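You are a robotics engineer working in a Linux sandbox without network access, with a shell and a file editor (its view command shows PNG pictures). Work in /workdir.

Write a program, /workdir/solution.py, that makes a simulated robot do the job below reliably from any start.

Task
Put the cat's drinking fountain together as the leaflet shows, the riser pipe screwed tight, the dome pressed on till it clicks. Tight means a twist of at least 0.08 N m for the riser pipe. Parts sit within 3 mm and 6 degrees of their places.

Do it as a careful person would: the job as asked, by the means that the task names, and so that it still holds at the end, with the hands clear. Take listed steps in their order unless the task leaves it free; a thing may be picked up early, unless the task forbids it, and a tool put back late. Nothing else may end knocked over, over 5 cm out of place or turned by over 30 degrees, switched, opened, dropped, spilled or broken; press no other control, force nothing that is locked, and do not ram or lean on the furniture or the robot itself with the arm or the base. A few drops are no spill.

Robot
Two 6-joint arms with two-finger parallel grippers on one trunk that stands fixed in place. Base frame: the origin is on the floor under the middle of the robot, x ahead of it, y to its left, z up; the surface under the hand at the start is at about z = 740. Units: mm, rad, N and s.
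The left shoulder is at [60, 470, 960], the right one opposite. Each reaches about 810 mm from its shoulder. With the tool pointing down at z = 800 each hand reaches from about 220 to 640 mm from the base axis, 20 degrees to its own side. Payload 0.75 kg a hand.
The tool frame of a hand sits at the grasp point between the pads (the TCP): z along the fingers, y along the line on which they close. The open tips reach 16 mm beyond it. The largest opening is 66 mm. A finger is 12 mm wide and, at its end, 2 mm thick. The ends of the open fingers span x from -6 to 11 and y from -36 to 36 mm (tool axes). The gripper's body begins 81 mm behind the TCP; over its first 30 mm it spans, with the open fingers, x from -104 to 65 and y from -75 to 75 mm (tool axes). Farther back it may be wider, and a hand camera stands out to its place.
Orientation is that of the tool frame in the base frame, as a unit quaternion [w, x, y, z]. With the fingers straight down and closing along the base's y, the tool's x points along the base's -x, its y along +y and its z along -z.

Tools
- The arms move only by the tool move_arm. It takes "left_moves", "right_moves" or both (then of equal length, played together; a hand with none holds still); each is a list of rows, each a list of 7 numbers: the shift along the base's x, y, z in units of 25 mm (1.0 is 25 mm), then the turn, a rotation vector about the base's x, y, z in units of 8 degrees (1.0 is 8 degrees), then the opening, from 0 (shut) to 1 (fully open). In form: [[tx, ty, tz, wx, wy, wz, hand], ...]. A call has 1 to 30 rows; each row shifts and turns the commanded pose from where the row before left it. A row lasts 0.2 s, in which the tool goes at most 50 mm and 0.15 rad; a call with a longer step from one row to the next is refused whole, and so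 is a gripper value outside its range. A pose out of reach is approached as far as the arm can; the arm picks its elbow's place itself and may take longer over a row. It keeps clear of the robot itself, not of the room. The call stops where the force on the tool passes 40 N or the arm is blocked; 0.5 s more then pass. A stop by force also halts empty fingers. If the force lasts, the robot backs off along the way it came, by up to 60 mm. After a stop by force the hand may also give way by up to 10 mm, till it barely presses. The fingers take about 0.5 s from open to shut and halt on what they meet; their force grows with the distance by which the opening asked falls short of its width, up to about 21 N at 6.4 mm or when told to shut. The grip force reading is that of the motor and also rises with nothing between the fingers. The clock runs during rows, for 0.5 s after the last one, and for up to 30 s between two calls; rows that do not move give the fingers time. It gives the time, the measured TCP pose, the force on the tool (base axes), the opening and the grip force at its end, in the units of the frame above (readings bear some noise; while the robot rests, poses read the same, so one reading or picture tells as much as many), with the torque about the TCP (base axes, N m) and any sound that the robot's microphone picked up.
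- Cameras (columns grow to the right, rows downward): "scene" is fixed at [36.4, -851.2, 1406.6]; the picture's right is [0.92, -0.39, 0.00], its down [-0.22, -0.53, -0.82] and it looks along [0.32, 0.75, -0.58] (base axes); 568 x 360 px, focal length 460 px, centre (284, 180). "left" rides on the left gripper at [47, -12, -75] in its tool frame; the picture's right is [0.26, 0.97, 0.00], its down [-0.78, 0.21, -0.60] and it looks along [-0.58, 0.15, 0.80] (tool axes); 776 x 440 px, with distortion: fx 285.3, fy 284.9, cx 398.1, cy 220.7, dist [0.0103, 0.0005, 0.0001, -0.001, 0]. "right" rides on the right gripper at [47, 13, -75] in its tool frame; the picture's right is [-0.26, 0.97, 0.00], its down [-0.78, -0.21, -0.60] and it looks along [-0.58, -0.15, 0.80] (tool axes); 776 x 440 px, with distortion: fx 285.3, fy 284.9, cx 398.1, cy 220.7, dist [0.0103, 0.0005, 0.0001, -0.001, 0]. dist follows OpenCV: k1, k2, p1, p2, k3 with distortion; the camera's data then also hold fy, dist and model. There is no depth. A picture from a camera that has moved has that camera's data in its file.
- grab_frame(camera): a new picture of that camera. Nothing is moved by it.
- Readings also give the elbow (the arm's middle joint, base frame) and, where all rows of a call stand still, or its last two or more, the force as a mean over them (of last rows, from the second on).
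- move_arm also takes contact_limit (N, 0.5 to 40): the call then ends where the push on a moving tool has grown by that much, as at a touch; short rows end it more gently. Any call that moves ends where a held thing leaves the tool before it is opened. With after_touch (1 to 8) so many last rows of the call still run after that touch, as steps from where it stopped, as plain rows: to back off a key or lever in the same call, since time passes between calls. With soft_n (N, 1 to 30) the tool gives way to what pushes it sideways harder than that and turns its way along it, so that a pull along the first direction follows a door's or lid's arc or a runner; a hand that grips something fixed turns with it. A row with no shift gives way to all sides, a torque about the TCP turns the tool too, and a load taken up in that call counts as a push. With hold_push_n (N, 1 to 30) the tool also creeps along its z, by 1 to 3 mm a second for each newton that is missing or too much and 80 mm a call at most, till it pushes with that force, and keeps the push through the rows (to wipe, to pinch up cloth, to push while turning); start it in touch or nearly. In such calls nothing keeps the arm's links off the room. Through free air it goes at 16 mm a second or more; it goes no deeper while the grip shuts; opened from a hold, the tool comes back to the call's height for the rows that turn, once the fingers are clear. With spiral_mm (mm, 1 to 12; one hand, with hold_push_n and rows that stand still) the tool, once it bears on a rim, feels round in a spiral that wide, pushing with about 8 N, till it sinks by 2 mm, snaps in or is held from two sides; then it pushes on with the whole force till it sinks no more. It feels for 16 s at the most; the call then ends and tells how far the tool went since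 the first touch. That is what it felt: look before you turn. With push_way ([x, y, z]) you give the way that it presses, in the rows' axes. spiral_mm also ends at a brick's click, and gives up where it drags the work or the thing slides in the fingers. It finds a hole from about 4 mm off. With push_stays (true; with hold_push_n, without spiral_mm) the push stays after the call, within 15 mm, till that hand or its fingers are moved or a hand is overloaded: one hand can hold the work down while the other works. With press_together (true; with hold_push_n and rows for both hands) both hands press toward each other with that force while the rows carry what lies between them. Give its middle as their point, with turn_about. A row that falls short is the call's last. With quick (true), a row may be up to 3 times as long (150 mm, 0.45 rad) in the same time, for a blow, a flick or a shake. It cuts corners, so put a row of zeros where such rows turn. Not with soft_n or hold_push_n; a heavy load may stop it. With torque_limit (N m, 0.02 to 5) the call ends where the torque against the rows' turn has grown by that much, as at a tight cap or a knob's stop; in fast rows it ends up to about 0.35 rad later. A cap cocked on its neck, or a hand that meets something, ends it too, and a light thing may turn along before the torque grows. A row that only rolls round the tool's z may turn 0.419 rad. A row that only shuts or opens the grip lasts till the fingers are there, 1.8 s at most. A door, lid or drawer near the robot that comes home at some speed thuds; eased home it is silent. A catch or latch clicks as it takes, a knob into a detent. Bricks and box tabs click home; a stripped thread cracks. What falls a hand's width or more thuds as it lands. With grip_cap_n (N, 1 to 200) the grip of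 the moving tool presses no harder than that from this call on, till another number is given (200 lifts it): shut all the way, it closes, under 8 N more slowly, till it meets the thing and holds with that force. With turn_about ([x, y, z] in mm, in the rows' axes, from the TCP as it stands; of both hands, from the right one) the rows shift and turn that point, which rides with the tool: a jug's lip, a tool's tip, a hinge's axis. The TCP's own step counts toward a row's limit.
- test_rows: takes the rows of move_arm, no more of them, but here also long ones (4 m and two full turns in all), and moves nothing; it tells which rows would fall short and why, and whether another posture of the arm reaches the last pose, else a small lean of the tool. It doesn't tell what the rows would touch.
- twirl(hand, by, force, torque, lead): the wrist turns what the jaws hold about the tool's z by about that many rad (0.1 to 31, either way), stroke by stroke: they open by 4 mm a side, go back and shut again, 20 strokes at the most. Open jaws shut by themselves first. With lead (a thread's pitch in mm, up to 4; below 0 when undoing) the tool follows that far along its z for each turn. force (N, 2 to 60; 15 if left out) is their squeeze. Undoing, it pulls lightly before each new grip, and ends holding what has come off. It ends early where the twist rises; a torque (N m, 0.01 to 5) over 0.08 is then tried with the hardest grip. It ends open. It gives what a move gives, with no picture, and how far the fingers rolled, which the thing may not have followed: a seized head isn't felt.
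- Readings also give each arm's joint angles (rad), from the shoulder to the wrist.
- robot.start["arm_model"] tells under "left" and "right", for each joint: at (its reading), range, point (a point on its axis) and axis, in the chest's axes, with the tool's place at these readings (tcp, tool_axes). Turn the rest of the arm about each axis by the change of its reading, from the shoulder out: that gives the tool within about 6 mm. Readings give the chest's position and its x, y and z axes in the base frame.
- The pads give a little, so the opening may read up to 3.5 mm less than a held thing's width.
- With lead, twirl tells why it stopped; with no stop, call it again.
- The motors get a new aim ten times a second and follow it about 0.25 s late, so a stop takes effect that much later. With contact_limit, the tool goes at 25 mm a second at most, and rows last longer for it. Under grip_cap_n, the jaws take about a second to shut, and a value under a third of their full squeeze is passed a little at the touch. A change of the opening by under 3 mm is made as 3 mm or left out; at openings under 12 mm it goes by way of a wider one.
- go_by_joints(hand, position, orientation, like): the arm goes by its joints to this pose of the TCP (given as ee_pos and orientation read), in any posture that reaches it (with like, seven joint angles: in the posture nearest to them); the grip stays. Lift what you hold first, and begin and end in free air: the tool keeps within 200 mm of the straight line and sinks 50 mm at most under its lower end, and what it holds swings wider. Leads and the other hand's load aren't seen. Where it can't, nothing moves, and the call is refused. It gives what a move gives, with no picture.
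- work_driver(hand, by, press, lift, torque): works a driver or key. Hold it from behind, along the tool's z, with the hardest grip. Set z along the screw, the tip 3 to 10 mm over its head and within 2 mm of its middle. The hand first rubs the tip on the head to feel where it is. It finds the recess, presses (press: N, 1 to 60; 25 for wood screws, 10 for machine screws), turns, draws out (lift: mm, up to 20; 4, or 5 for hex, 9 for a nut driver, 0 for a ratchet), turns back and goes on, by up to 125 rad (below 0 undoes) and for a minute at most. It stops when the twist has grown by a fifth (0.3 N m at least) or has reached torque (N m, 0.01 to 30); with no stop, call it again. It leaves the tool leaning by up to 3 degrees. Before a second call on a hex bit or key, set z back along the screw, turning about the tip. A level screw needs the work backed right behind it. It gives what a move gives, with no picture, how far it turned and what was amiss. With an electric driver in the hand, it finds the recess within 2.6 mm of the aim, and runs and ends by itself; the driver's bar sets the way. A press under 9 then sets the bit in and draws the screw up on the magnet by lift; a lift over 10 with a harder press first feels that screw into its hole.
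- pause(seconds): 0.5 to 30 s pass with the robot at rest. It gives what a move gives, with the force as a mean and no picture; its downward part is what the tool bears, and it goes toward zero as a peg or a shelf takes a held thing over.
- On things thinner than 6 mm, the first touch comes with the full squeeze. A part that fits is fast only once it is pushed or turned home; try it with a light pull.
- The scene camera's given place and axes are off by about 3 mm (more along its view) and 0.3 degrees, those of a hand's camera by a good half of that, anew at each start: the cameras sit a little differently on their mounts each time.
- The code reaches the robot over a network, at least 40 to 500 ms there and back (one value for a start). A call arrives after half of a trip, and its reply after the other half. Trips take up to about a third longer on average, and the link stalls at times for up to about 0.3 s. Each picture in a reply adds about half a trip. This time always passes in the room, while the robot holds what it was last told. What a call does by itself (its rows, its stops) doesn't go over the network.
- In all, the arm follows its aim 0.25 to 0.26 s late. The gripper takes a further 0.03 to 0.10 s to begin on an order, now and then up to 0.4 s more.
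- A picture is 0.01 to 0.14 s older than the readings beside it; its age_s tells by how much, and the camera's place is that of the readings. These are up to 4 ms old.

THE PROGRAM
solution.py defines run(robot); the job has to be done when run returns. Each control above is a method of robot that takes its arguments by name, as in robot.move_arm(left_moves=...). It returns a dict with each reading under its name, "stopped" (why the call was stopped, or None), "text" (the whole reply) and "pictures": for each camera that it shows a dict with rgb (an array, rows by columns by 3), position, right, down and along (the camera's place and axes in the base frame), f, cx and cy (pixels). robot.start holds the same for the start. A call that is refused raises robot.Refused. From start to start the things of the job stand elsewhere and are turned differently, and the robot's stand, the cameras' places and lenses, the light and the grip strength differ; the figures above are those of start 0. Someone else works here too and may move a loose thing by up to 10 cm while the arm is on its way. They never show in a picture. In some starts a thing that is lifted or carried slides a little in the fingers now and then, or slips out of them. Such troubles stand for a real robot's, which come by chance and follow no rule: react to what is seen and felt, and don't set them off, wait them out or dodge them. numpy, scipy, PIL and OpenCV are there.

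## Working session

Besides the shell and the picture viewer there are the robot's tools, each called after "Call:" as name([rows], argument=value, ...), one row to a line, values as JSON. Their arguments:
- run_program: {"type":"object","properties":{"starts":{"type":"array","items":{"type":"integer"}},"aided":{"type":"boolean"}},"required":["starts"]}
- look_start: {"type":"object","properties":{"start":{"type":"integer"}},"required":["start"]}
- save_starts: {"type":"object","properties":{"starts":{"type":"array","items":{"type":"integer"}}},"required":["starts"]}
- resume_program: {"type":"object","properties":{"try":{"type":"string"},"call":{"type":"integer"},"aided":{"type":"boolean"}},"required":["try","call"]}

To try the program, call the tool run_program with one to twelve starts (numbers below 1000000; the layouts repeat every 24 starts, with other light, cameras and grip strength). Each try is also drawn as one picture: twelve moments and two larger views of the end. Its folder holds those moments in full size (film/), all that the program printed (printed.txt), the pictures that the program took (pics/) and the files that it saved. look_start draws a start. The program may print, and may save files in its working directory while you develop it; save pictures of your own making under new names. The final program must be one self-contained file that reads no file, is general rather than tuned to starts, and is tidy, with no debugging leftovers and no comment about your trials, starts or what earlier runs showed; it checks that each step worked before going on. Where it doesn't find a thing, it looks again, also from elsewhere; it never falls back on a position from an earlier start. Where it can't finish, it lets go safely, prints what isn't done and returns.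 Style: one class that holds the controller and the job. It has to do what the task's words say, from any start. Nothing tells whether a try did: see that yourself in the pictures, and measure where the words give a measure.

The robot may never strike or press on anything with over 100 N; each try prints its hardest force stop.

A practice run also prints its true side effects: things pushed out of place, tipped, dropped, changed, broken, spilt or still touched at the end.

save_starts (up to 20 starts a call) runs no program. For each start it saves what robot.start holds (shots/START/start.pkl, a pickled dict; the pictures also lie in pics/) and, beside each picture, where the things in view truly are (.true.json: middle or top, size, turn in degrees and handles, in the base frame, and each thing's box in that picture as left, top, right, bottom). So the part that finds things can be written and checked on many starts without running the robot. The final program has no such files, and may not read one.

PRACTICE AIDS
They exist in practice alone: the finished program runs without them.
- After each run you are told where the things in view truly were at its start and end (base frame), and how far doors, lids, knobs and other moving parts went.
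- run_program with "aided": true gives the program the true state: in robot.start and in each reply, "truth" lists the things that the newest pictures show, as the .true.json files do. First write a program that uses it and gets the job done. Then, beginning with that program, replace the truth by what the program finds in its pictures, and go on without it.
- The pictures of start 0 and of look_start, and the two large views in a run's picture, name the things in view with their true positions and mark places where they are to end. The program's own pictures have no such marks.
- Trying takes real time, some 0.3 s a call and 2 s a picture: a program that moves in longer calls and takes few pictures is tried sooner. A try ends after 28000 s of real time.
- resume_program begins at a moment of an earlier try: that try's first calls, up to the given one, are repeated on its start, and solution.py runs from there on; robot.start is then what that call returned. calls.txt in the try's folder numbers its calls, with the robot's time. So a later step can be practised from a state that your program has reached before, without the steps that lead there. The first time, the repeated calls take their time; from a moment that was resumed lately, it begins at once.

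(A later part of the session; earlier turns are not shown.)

View /workdir/pics/scenes0.png

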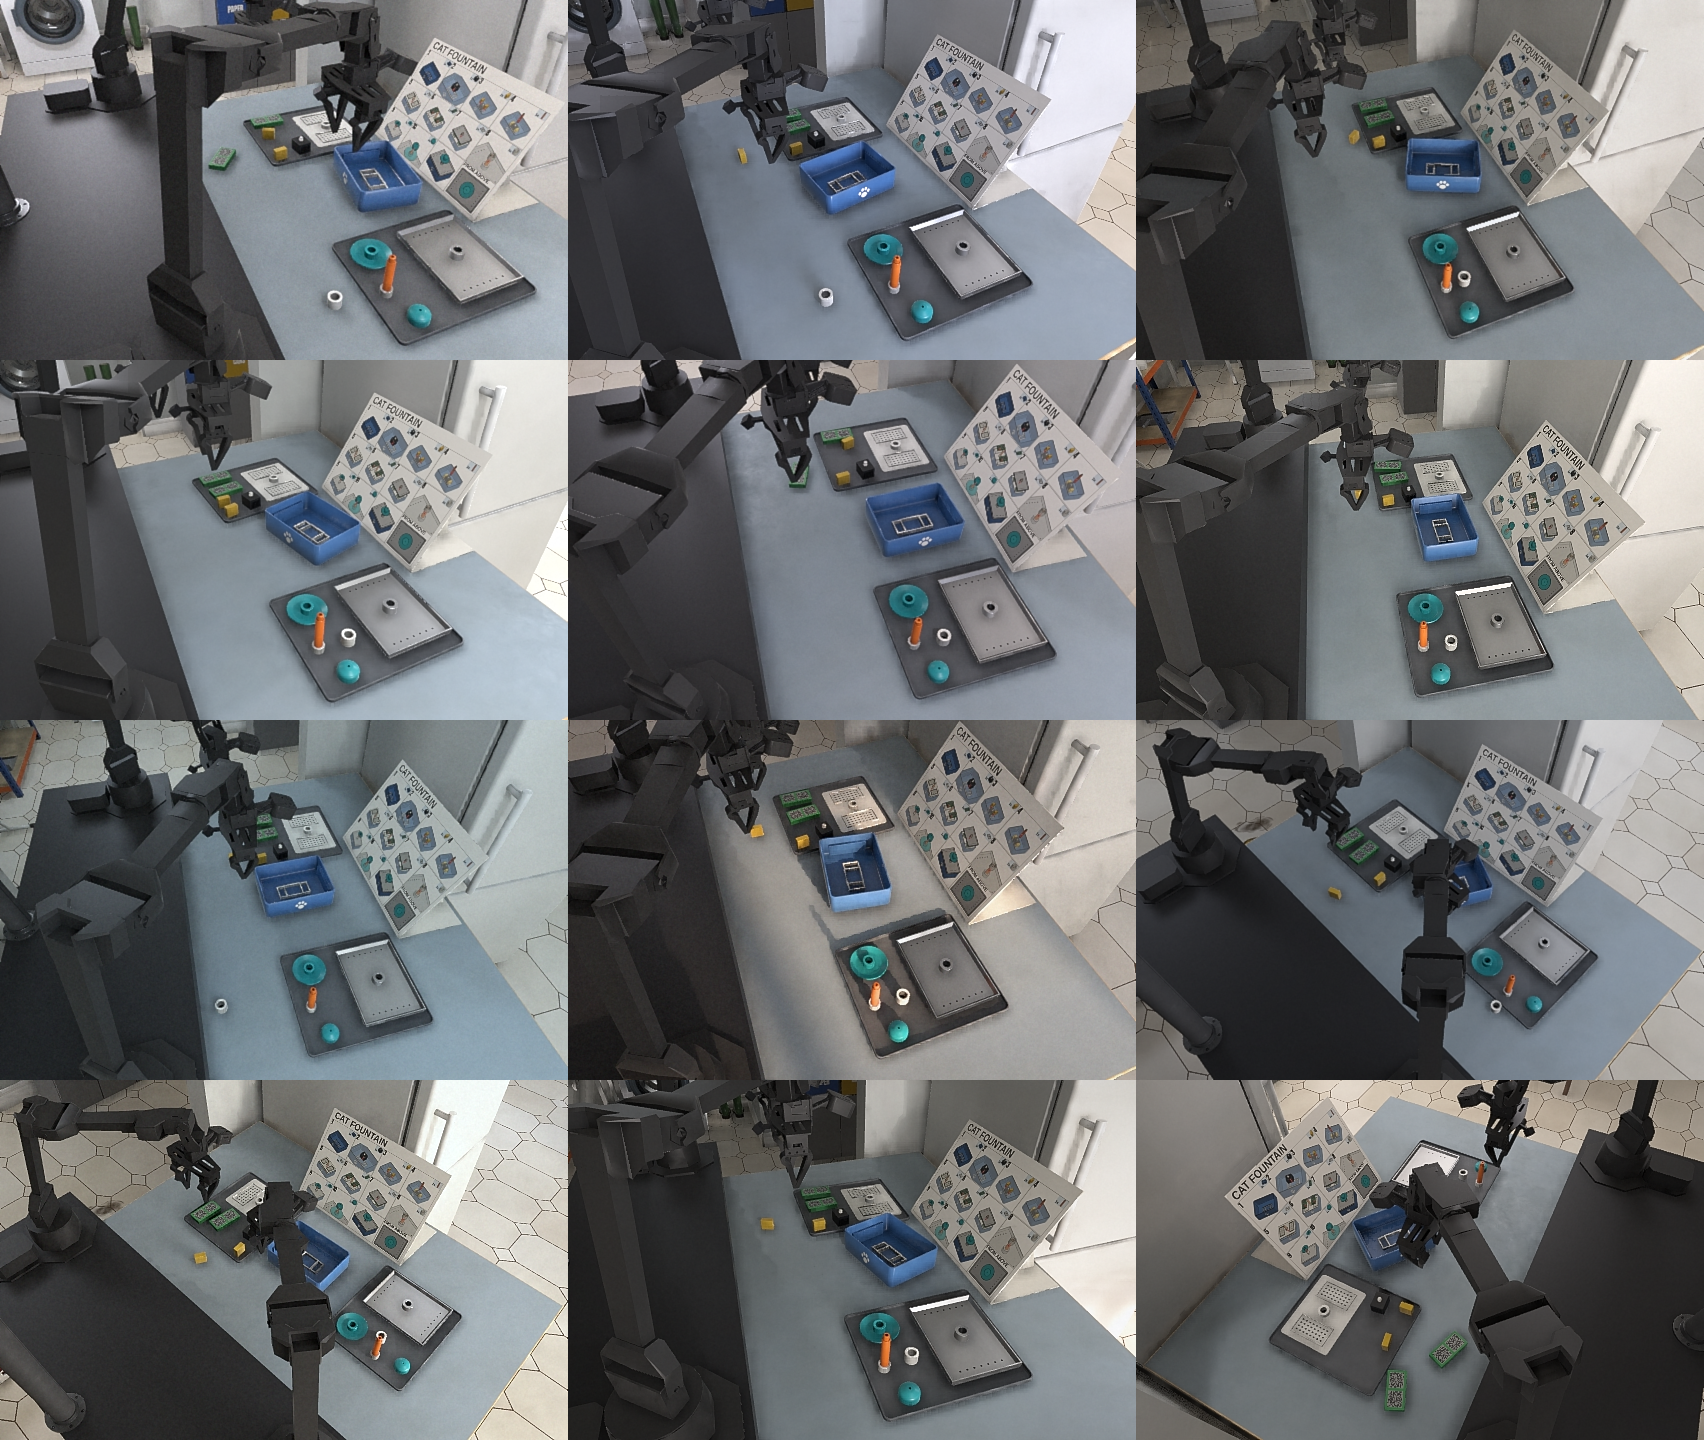

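View /workdir/pics/scenes1.png

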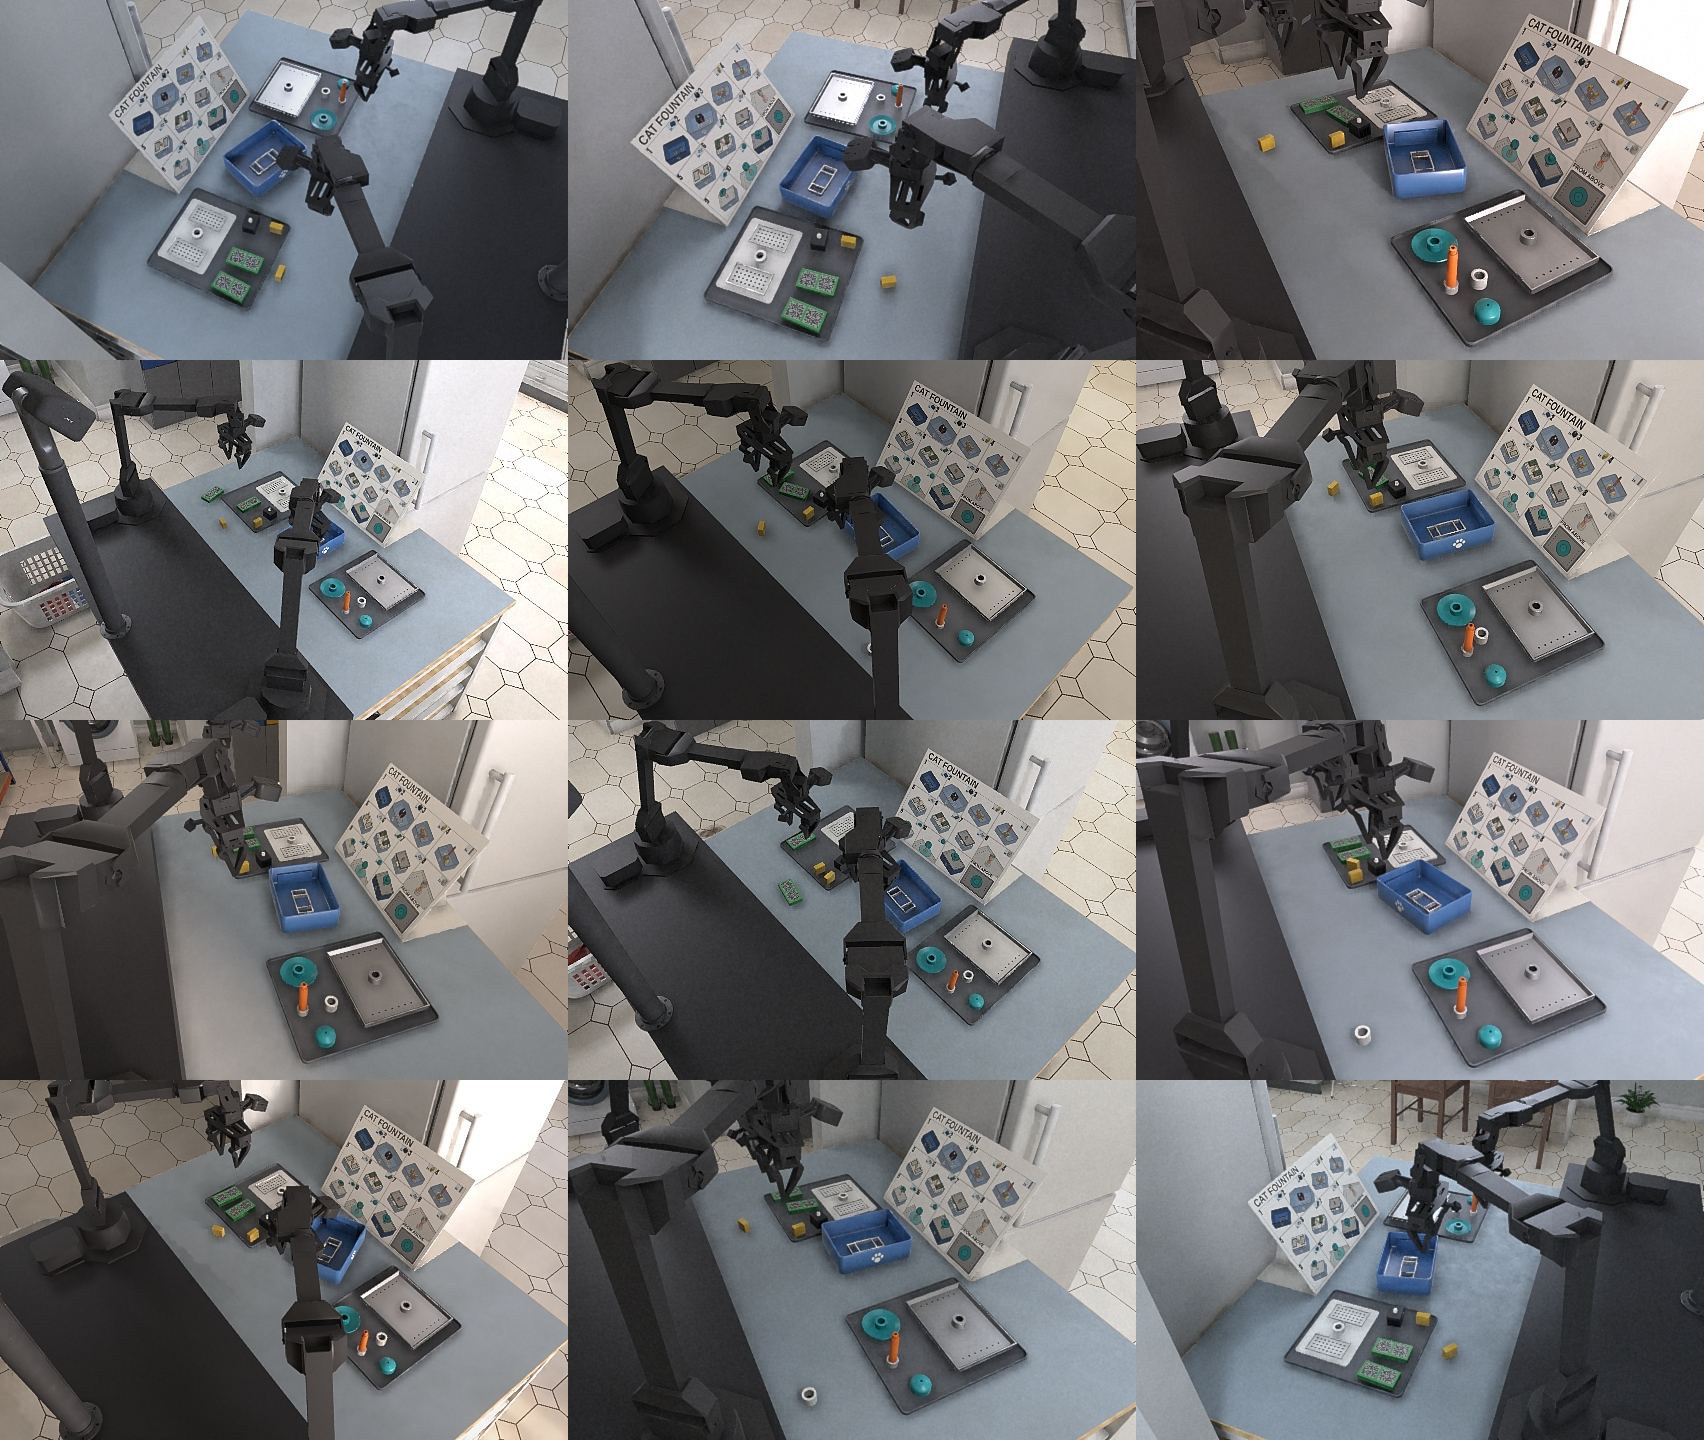

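```bash
cd /workdir; cat > util.py <<'E'
import json,pickle,numpy as np,cv2
def loadpic(path):
    d=json.load(open(path.replace('.png','.json')))
    for k in ('position','right','down','along'): d[k]=np.array(d[k],float)
    d['rgb']=cv2.imread(path)[:,:,::-1].copy()
    return d
def K(p): return np.array([[p['f'],0,p['cx']],[0,p.get('fy',p['f']),p['cy']],[0,0,1.]])
def ray(p,uv):
    n=cv2.undistortPoints(np.array(uv,float).reshape(-1,1,2),K(p),np.array(p.get('dist',[0]*5),float)).reshape(-1,2)
    return n[:,:1]*p['right']+n[:,1:]*p['down']+p['along']
def onz(p,uv,z):
    r=ray(p,uv); return p['position']+r*((z-p['position'][2])/r[:,2:])
def tri(ps,uvs):
    A=np.zeros((3,3));b=np.zeros(3)
    for p,uv in zip(ps,uvs):
        r=ray(p,uv)[0]; r/=np.linalg.norm(r); M=np.eye(3)-np.outer(r,r); A+=M;b+=M@p['position']
    return np.linalg.solve(A,b)
E
python3 - <<'E'
from util import *
s=pickle.load(open('shots/0/start.pkl','rb'))['pictures']
print(onz(s['scene'],[(474,214)],740), onz(s['right'],[(409,268),(690,232)],740), onz(s['left'],[(365,310)],740))
p=s['scene']
for uv in [(561,98),(434,39)]:
    for z in (950,1000,1050): print(uv,onz(p,[uv],z))
E
```

```text
[[ 747.04285753 -273.98248209  740.        ]] [[ 694.5698974  -317.24494199  740.        ]
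 [ 720.49238641  109.30496581  740.        ]] [[783.63030789 127.76397475 740.        ]]
(561, 98) [[ 998.40806341 -203.28274577  950.        ]]
(561, 98) [[ 893.06333461 -274.23294882 1000.        ]]
(561, 98) [[ 787.71860581 -345.18315186 1050.        ]]
(434, 39) [[991.08707368 247.72549515 950.        ]]
(434, 39) [[ 886.54403013  127.38761789 1000.        ]]
(434, 39) [[ 782.00098658    7.04974062 1050.        ]]
```

```bash
cd /workdir; cat > solution.py <<'E'
import numpy as np, time, pickle
from scipy.spatial.transform import Rotation as Rot
DOWN = np.diag([-1.,1,-1])
def qmat(q): return Rot.from_quat([q[1],q[2],q[3],q[0]]).as_matrix()
def ori(yaw=0,pitch=0):
    return Rot.from_euler('z',yaw,degrees=True).as_matrix()@Rot.from_euler('y',-pitch,degrees=True).as_matrix()@DOWN
class C:
    def __init__(s,robot):
        s.r=robot; s.last=robot.start
        s.cmd={h:(np.array(s.last[h+'_ee_pos'],float),qmat(s.last[h+'_orientation'])) for h in ('left','right')}
        s.log=[]
    def go(s,h,p,R,g=1.0,step=35.):
        p0,R0=s.cmd[h]; d=np.array(p,float)-p0; w=Rot.from_matrix(R@R0.T).as_rotvec()
        n=int(max(1,np.ceil(np.linalg.norm(d)/step),np.ceil(np.linalg.norm(w)/0.13)))
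        rows=[list(d/n/25)+list(np.degrees(w)/n/8)+[g]]*n
        t=time.time()
        s.last=s.r.move_arm(**{h+'_moves':rows})
        s.cmd[h]=(np.array(p,float),R)
        e=np.array(s.last[h+'_ee_pos'])-p; er=np.degrees(Rot.from_matrix(qmat(s.last[h+'_orientation'])@R.T).as_rotvec())
        print(h,p,'err',e.round(1),er.round(1),s.last['stopped'],list(s.last.get('pictures',{})),s.last[h+'_contact_force'],round(time.time()-t,1),s.last['clock'])
    def pic(s,h):
        t=time.time()
        r=s.r.grab_frame(camera=h)
        print('pic',list(r),list(r['pictures']),round(time.time()-t,1))
        s.log.append(r)
def run(robot):
    c=C(robot)
    print(dir(robot))
    c.go('left',[330,300,1030],ori())
    print(c.last['text'])
    for y in (20,-90,-200):
        for x,z,pt in ((620,1030,25),(660,990,20),(650,920,10)):
            c.go('right',[x,y,z],ori(0,pt))
            c.pic('right')
    print(c.log[-1]['text'])
    c.go('right',[450,-250,1000],ori())
    pickle.dump(c.log,open('log.pkl','wb'))
E
```

```text
(no output)
```

Call:
run_program(starts=[0], aided=true)

```text
start 0: the program ran to its end; ended at 16 s after 20 calls; force stops 0; side effects: none; picture: runs/004_start0/film.png
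truly, at the start (base frame, mm): fountain basin middle [585.0, -87.0, 771.0], turned 80.0 degrees; water pump middle [485.0, 124.0, 764.0], turned -82.0 degrees; foam block middle [426.0, 218.0, 759.0], turned 63.0 degrees; foam block middle [417.0, 107.0, 759.0], turned -84.0 degrees; filter deck middle [603.0, 207.0, 752.0], turned -90.0 degrees; carbon filter middle [452.0, 300.0, 751.0], turned -93.0 degrees; carbon filter middle [273.0, 160.0, 747.0], turned 143.0 degrees; drinking dish middle [600.0, -373.0, 757.0], turned -90.0 degrees; spacer middle [325.0, -378.0, 751.0], turned 77.0 degrees; cascade saucer middle [448.0, -301.0, 753.0], turned -90.0 degrees; riser pipe middle [423.0, -395.0, 791.0], turned -90.0 degrees; bubbler dome middle [445.0, -465.0, 755.0], turned -90.0 degrees; dish tray middle [535.0, -373.0, 749.0], turned -90.0 degrees; filter tray middle [535.0, 207.0, 745.0], turned -90.0 degrees
truly, at the end (base frame, mm): fountain basin middle [585.0, -87.0, 771.0], turned 80.0 degrees; water pump middle [485.0, 124.0, 764.0], turned -82.0 degrees; foam block middle [426.0, 218.0, 759.0], turned 63.0 degrees; foam block middle [417.0, 107.0, 759.0], turned -84.0 degrees; filter deck middle [603.0, 207.0, 752.0], turned -90.0 degrees; carbon filter middle [452.0, 300.0, 751.0], turned -93.0 degrees; carbon filter middle [273.0, 160.0, 747.0], turned 143.0 degrees; drinking dish middle [600.0, -373.0, 757.0], turned -90.0 degrees; spacer middle [325.0, -378.0, 751.0], turned 77.0 degrees; cascade saucer middle [448.0, -301.0, 753.0], turned -90.0 degrees; riser pipe middle [423.0, -395.0, 791.0], turned -90.0 degrees; bubbler dome middle [445.0, -465.0, 755.0], turned -90.0 degrees; dish tray middle [535.0, -373.0, 749.0], turned -90.0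 degrees; filter tray middle [535.0, 207.0, 745.0], turned -90.0 degrees
330, 300, 1030] err [ 1.  -2.2  4.4] [-0.2  0.3  0.2] None [] [5.7, -3.4, 3.1] 1.5 2.0
clock: 2.0
left_ee_pos: [331.0, 297.8, 1034.4]
left_orientation: [-0.003, -0.002, 1.0, -0.002]
left_contact_force: [5.7, -3.4, 3.1]
left_wrist_torque: [0.11, 0.05, 0.09]
left_finger_gap: 66.1
left_grip_force: 0.0
left_joint angles: [0.562, -0.12, 0.0, 1.792, 0.007, 1.471, 0.564]
left_elbow: [80.2, 458.1, 1265.0]
right_ee_pos: [400.2, -254.6, 1011.2]
right_orientation: [-0.01, -0.002, 1.0, -0.006]
right_contact_force: [-0.9, -0.4, 0.3]
right_wrist_torque: [0.01, -0.08, -0.04]
right_finger_gap: 66.1
right_grip_force: 0.1
right_joint angles: [0.564, 0.169, 0.0, 1.517, 0.0, 1.478, 0.56]
right_elbow: [151.9, -411.9, 1246.0]
left joints allow a turn about the tool's z of: [3.491, -2.443]
chest position: [-0.0, 0.0, 960.2]
chest axes: [[1.0, 0.0, 0.0], [0.0, 1.0, 0.0], [0.0, 0.0, 1.0]]
right [620, 20, 1030] err [-102.9 -129.   -16.8] [-1.  12.9 -0.1] None [] [-4.0, -3.5, -0.5] 1.3 3.8
pic ['stopped', 'text', 'taken', 'truth', 'pictures'] ['right'] 1.2
right [660, 20, 990] err [-141.  -127.4   22.8] [-0.6  7.3  0. ] None [] [-3.1, -1.9, 1.1] 1.1 5.0
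pic ['stopped', 'text', 'taken', 'truth', 'pictures'] ['right'] 1.0
right [650, 20, 920] err [-146.7 -127.7   26.1] [-0.7  7.1  0.4] None [] [-5.6, -3.9, -1.1] 1.0 6.2
pic ['stopped', 'text', 'taken', 'truth', 'pictures'] ['right'] 0.8
right [620, -90, 1030] err [-141.8 -124.    23.5] [-0.6  7.9  0.1] None [] [6.9, 5.6, 2.8] 1.3 7.9
pic ['stopped', 'text', 'taken', 'truth', 'pictures'] ['right'] 0.8
right [660, -90, 990] err [-145.7 -129.5   27.4] [-0.3  7.3 -0.1] None [] [-8.6, -5.3, -3.9] 0.8 8.9
pic ['stopped', 'text', 'taken', 'truth', 'pictures'] ['right'] 0.9
right [650, -90, 920] err [-144.9 -127.9   32.7] [-0.   6.8  0.2] None [] [-0.7, 0.3, 1.5] 1.0 10.2
pic ['stopped', 'text', 'taken', 'truth', 'pictures'] ['right'] 0.9
right [620, -200, 1030] err [-141.1 -125.5   25.6] [-0.1  8.1  0.3] None [] [6.3, 3.3, 2.9] 1.2 12.0
pic ['stopped', 'text', 'taken', 'truth', 'pictures'] ['right'] 0.8
right [660, -200, 990] err [-147.2 -128.5   27.1] [-0.2  7.5  0.2] None [] [-6.5, -2.2, -1.7] 0.8 13.1
pic ['stopped', 'text', 'taken', 'truth', 'pictures'] ['right'] 0.8
right [650, -200, 920] err [-144.5 -125.9   33.6] [-0.   6.7  0.3] None [] [0.4, 1.3, 1.8] 1.0 14.3
pic ['stopped', 'text', 'taken', 'truth', 'pictures'] ['right'] 0.8
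taken
right [450, -250, 1000] err [-140.3 -129.    31.8] [-0.1  6.8  0. ] None [] [5.0, 0.7, 2.4] 1.4 16.4
```

```bash
cd /workdir; ls -R runs/004_start0 | head -80; cat runs/004_start0/calls.txt; head -c 1200 runs/004_start0/printed.txt
```

```text
runs/004_start0:
calls.txt
film
film.png
log.pkl
pics
printed.txt
solution.py

runs/004_start0/film:
00_0s.png
01_0s.png
02_5s.png
03_5s.png
04_5s.png
05_10s.png
06_10s.png
07_16s.png
08_16s.png
09_16s.png
10_16s.png
11_16s.png

runs/004_start0/pics:
000_left.json
000_left.png
000_right.json
000_right.png
000_scene.json
000_scene.png
003_right.json
003_right.png
006_right.json
006_right.png
008_right.json
008_right.png
010_right.json
010_right.png
012_right.json
012_right.png
015_right.json
015_right.png
017_right.json
017_right.png
019_right.json
019_right.png
021_right.json
021_right.png
1 2.0 s move_arm
2 3.8 s move_arm
3 3.8 s grab_frame
4 5.0 s move_arm
5 5.1 s grab_frame
6 6.2 s move_arm
7 6.3 s grab_frame
8 7.9 s move_arm
9 7.9 s grab_frame
10 8.9 s move_arm
11 9.0 s grab_frame
12 10.2 s move_arm
13 10.3 s grab_frame
14 12.0 s move_arm
15 12.0 s grab_frame
16 13.1 s move_arm
17 13.2 s grab_frame
18 14.3 s move_arm
19 14.4 s grab_frame
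20 16.4 s move_arm
['Refused', '__class__', '__delattr__', '__dict__', '__dir__', '__doc__', '__eq__', '__firstlineno__', '__format__', '__ge__', '__getattr__', '__getattribute__', '__getstate__', '__gt__', '__hash__', '__init__', '__init_subclass__', '__le__', '__lt__', '__module__', '__ne__', '__new__', '__reduce__', '__reduce_ex__', '__repr__', '__setattr__', '__sizeof__', '__static_attributes__', '__str__', '__subclasshook__', '__weakref__', '_answer', '_n', 'start']
left [330, 300, 1030] err [ 1.  -2.2  4.4] [-0.2  0.3  0.2] None [] [5.7, -3.4, 3.1] 1.5 2.0
clock: 2.0
left_ee_pos: [331.0, 297.8, 1034.4]
left_orientation: [-0.003, -0.002, 1.0, -0.002]
left_contact_force: [5.7, -3.4, 3.1]
left_wrist_torque: [0.11, 0.05, 0.09]
left_finger_gap: 66.1
left_grip_force: 0.0
left_joint angles: [0.562, -0.12, 0.0, 1.792, 0.007, 1.471, 0.564]
left_elbow: [80.2, 458.1, 1265.0]
right_ee_pos: [400.2, -254.6, 1011.2]
right_orientation: [-0.01, -0.002, 1.0, -0.006]
right_contact_force: [-0.9, -0.4, 0.3]
right_wrist_torque: [0.01, -0.08, -0.04]
right_finger_gap: 66.1
right_grip_force: 0.1
right_joint angles: [0.564, 0.169, 0.0, 1.517, 0.0, 1.478, 0.56]
right_elbow: [151.9, -411.9, 1246.0]
left joints allow a tur
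```

View /workdir/runs/004_start0/film.png

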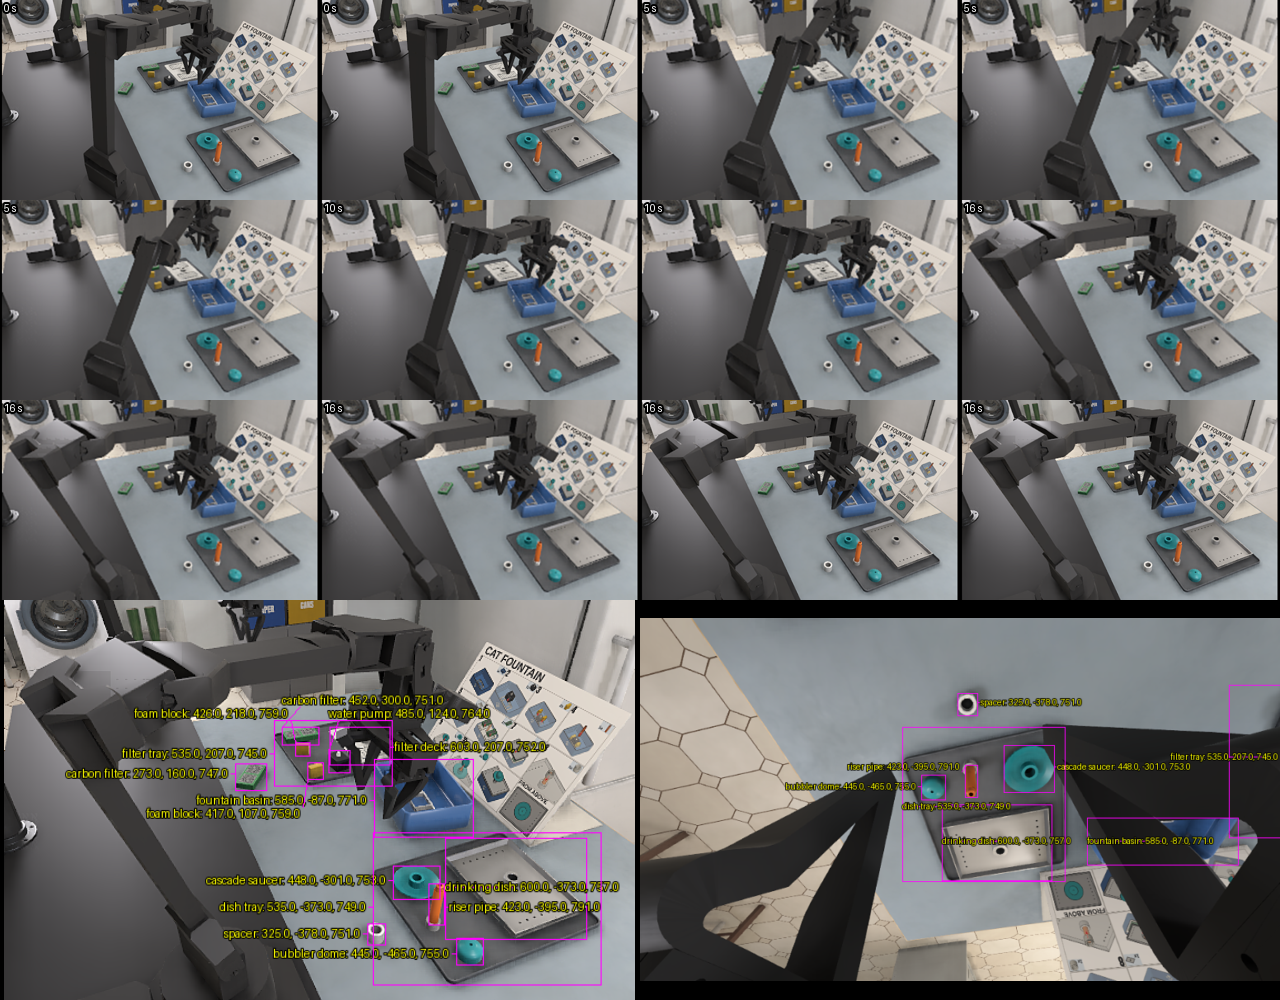

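```bash
cd /workdir; cat > base_ex.py <<'E'
import numpy as np, time, pickle
from scipy.spatial.transform import Rotation as Rot
DOWN = np.diag([-1.,1,-1])
SH={'left':np.array([60,470,960.]),'right':np.array([60,-470,960.])}
def qmat(q): return Rot.from_quat([q[1],q[2],q[3],q[0]]).as_matrix()
def rz(a): return Rot.from_euler('z',a,degrees=True).as_matrix()
def ori(yaw=0,pitch=0,roll=0):
    return rz(yaw)@Rot.from_euler('y',-pitch,degrees=True).as_matrix()@rz(roll)@DOWN
def reach(h,p,R): return np.linalg.norm(np.array(p)-200*R[:,2]-SH[h])
class C:
    def __init__(s,robot):
        s.r=robot; s.last=robot.start
        s.cmd={h:(np.array(s.last[h+'_ee_pos'],float),qmat(s.last[h+'_orientation'])) for h in ('left','right')}
        s.log=[]
    def go(s,h,p,R,g=1.0,step=35.,**kw):
        p0,R0=s.cmd[h]; d=np.array(p,float)-p0; w=Rot.from_matrix(R@R0.T).as_rotvec()
        if reach(h,p,R)>598: print('too far',h,p,reach(h,p,R)); return False
        n=int(max(1,np.ceil(np.linalg.norm(d)/step),np.ceil(np.linalg.norm(w)/0.13)))
        rows=[list(d/n/25)+list(np.degrees(w)/n/8)+[g]]*n
        s.last=s.r.move_arm(**{h+'_moves':rows},**kw)
        s.cmd[h]=(np.array(p,float),R)
        e=np.array(s.last[h+'_ee_pos'])-p; er=np.degrees(Rot.from_matrix(qmat(s.last[h+'_orientation'])@R.T).as_rotvec())
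        print(h,np.round(p),'reach %.0f'%reach(h,p,R),'err',e.round(1),er.round(1),s.last['stopped'],s.last[h+'_contact_force'],s.last['clock'])
        return True
    def pic(s,h):
        r=s.r.grab_frame(camera=h)
        r['reading']=s.last
        s.log.append(r)
E
cp base_ex.py solution.py; cat >> solution.py <<'E'
def run(robot):
    c=C(robot)
    c.go('left',[330,400,1030],ori())
    c.go('right',[500,-250,1050],ori(20,40))
    for p,yaw,pt in (([690,-200,1000],15,55),([700,-180,930],15,50),([690,-180,860],15,45),([680,-90,1000],25,60),([690,-90,930],25,60),([680,-90,880],25,50)):
        if c.go('right',p,ori(yaw,pt)): c.pic('right')
    c.go('right',[500,-250,1050],ori(20,40))
    c.go('right',[350,-400,1030],ori())
    c.go('left',[500,250,1050],ori(-20,40))
    for p,yaw,pt in (([690,70,1000],-25,60),([690,70,930],-25,60),([680,70,880],-25,55)):
        if c.go('left',p,ori(yaw,pt)): c.pic('left')
    c.go('left',[500,250,1050],ori(-20,40))
    pickle.dump(c.log,open('log.pkl','wb'))
E
```

```text
(no output)
```

Call:
run_program(starts=[0], aided=true)

```text
start 0: the program ran to its end; ended at 26 s after 24 calls; force stops 0; side effects: none; picture: runs/005_start0/film.png
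truly, at the start (base frame, mm): fountain basin middle [585.0, -87.0, 771.0], turned 80.0 degrees; water pump middle [485.0, 124.0, 764.0], turned -82.0 degrees; foam block middle [426.0, 218.0, 759.0], turned 63.0 degrees; foam block middle [417.0, 107.0, 759.0], turned -84.0 degrees; filter deck middle [603.0, 207.0, 752.0], turned -90.0 degrees; carbon filter middle [452.0, 300.0, 751.0], turned -93.0 degrees; carbon filter middle [273.0, 160.0, 747.0], turned 143.0 degrees; drinking dish middle [600.0, -373.0, 757.0], turned -90.0 degrees; spacer middle [325.0, -378.0, 751.0], turned 77.0 degrees; cascade saucer middle [448.0, -301.0, 753.0], turned -90.0 degrees; riser pipe middle [423.0, -395.0, 791.0], turned -90.0 degrees; bubbler dome middle [445.0, -465.0, 755.0], turned -90.0 degrees; dish tray middle [535.0, -373.0, 749.0], turned -90.0 degrees; filter tray middle [535.0, 207.0, 745.0], turned -90.0 degrees
truly, at the end (base frame, mm): fountain basin middle [585.0, -87.0, 771.0], turned 80.0 degrees; water pump middle [485.0, 124.0, 764.0], turned -82.0 degrees; foam block middle [426.0, 218.0, 759.0], turned 63.0 degrees; foam block middle [417.0, 107.0, 759.0], turned -84.0 degrees; filter deck middle [603.0, 207.0, 752.0], turned -90.0 degrees; carbon filter middle [452.0, 300.0, 751.0], turned -93.0 degrees; carbon filter middle [273.0, 160.0, 747.0], turned 143.0 degrees; drinking dish middle [600.0, -373.0, 757.0], turned -90.0 degrees; spacer middle [325.0, -378.0, 751.0], turned 77.0 degrees; cascade saucer middle [448.0, -301.0, 753.0], turned -90.0 degrees; riser pipe middle [423.0, -395.0, 791.0], turned -90.0 degrees; bubbler dome middle [445.0, -465.0, 755.0], turned -90.0 degrees; filter tray middle [535.0, 207.0, 745.0], turned -90.0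 degrees; dish tray middle [535.0, -373.0, 749.0], turned -90.0 degrees
left [ 330  400 1030] reach 388 err [ 2.5 -3.3  5.8] [-0.7  0.2  0.2] None [5.9, -1.5, 2.7] 2.6
right [ 500 -250 1050] reach 438 err [ 0.2  3.7 -7.2] [-0.1  1.2  0.4] None [7.1, 4.6, 0.4] 4.5
right [ 690 -200 1000] reach 546 err [-6.7  2.7 -8.7] [-0.2  1.1  0.8] None [-9.0, -4.5, -0.4] 6.3
right [ 700 -180  930] reach 561 err [-3.1 -4.3 -8.7] [-0.3  0.7  0.4] None [-9.3, -5.6, 0.4] 7.5
right [ 690 -180  860] reach 556 err [ 0.  -4.2  0.7] [0.4 0.1 0.1] None [1.7, 0.1, 0.8] 8.8
right [ 680  -90 1000] reach 573 err [  0.7  -2.9 -30.6] [-1.2  2.3  0.2] None [-0.7, 0.1, -2.4] 10.4
right [690 -90 930] reach 568 err [-3.4  2.5 -0.4] [-0.1  0.   1. ] None [1.8, 0.8, 3.4] 11.6
right [680 -90 880] reach 577 err [-3.6 -0.7 -7.7] [0.2 0.8 0.7] None [-11.0, -7.4, 0.8] 12.7
right [ 500 -250 1050] reach 438 err [ 3.8  3.2 -4.1] [0.4 0.5 0.5] None [5.4, 4.3, 0.9] 15.1
right [ 350 -400 1030] reach 402 err [4.2 1.9 2.1] [ 0.5 -0.5  0. ] None [5.5, 3.3, 2.5] 17.1
left [ 500  250 1050] reach 438 err [-4.1  4.  -1. ] [-0.3  1.5 -0.3] None [-5.5, 3.0, -1.2] 19.0
left [ 690   70 1000] reach 592 err [ 0.3  3.  -7.2] [ 0.1  1.6 -0.8] None [-12.8, 9.6, -1.5] 21.2
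left [690  70 930] reach 579 err [-0.4  3.3  2.4] [-0.3  0.7 -0.9] None [2.9, -1.4, 2.9] 22.4
left [680  70 880] reach 577 err [-0.4  3.4  0. ] [-0.2  0.4 -0.7] None [-4.6, 3.6, 2.0] 23.7
left [ 500  250 1050] reach 438 err [ 2.6 -2.9 -3.8] [-0.5  0.6 -1.1] None [5.5, -4.7, 0.6] 26.1
```

```bash
cd /workdir; cat > mont.py <<'E'
import sys,glob
from PIL import Image,ImageDraw
# usage: mont.py out cols scale rot files...
out,cols,sc,rot=sys.argv[1],int(sys.argv[2]),float(sys.argv[3]),int(sys.argv[4])
fs=sys.argv[5:]
ims=[Image.open(f).convert('RGB').rotate(rot,expand=True) for f in fs]
w=int(max(i.width for i in ims)*sc);h=int(max(i.height for i in ims)*sc)
M=Image.new('RGB',(w*cols,h*((len(ims)+cols-1)//cols)))
for k,(i,f) in enumerate(zip(ims,fs)):
    i=i.resize((int(i.width*sc),int(i.height*sc)),Image.LANCZOS); ImageDraw.Draw(i).text((3,3),f.split('/')[-1],fill=(255,0,0))
    M.paste(i,(w*(k%cols),h*(k//cols)))
M.save(out)
E
ls runs/005_start0/pics/*.png; python3 mont.py pics/m.png 2 1 180 $(ls runs/005_start0/pics/*.png | tail -9)
```

```text
runs/005_start0/pics/000_left.png
runs/005_start0/pics/000_right.png
runs/005_start0/pics/000_scene.png
runs/005_start0/pics/005_right.png
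runs/005_start0/pics/007_right.png
runs/005_start0/pics/009_right.png
runs/005_start0/pics/011_right.png
runs/005_start0/pics/014_right.png
runs/005_start0/pics/016_right.png
runs/005_start0/pics/022_left.png
runs/005_start0/pics/025_left.png
runs/005_start0/pics/027_left.png
```

View /workdir/pics/m.png

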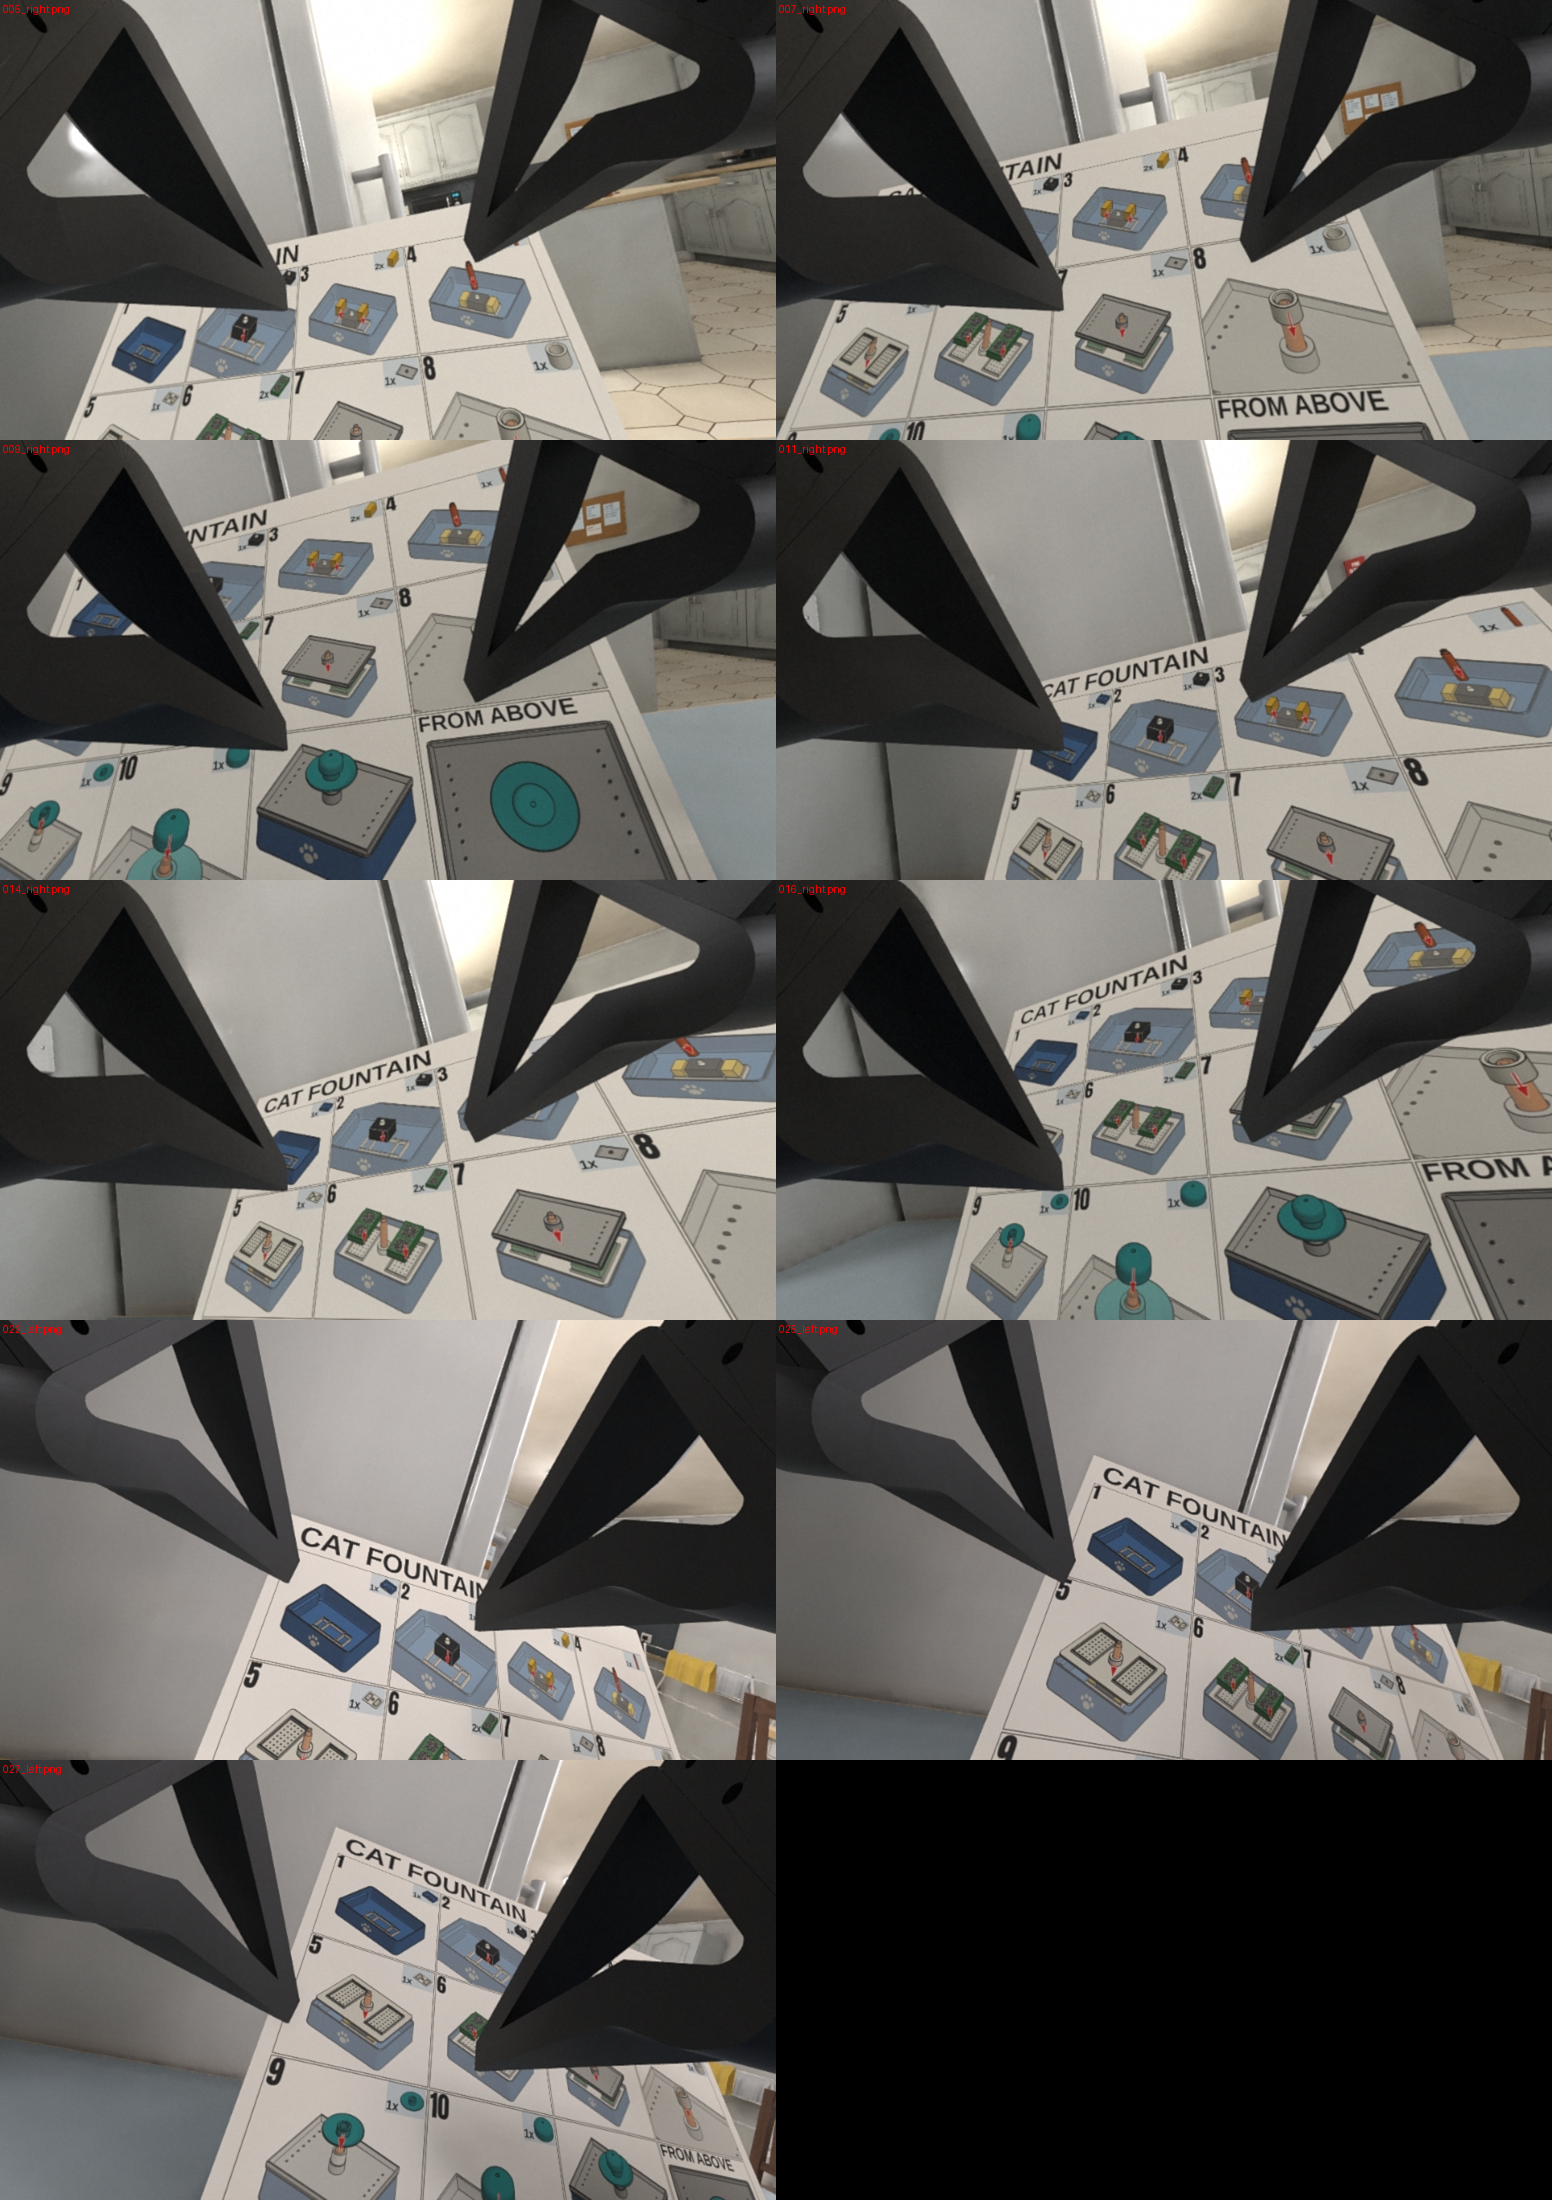

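```bash
cd /workdir; python3 - <<'E'
from PIL import Image
P='runs/005_start0/pics/'
def cr(f,box,s):
    im=Image.open(P+f).convert('RGB').rotate(180).crop(box); return im.resize((int(im.width*s),int(im.height*s)),Image.LANCZOS)
L=[cr('022_left.png',(270,245,510,395),3.2),cr('011_right.png',(450,160,776,320),2.4),cr('014_right.png',(215,290,665,440),1.7*2),cr('007_right.png',(420,220,640,400),2.6),cr('016_right.png',(180,290,420,440),3)]
M=Image.new('RGB',(1560,1480))
M.paste(L[0],(0,0));M.paste(L[1],(775,0));M.paste(L[2],(0,485));M.paste(L[3],(0,1000));M.paste(L[4],(700,1000))
M.save('pics/m.png')
E
```

```text
(no output)
```

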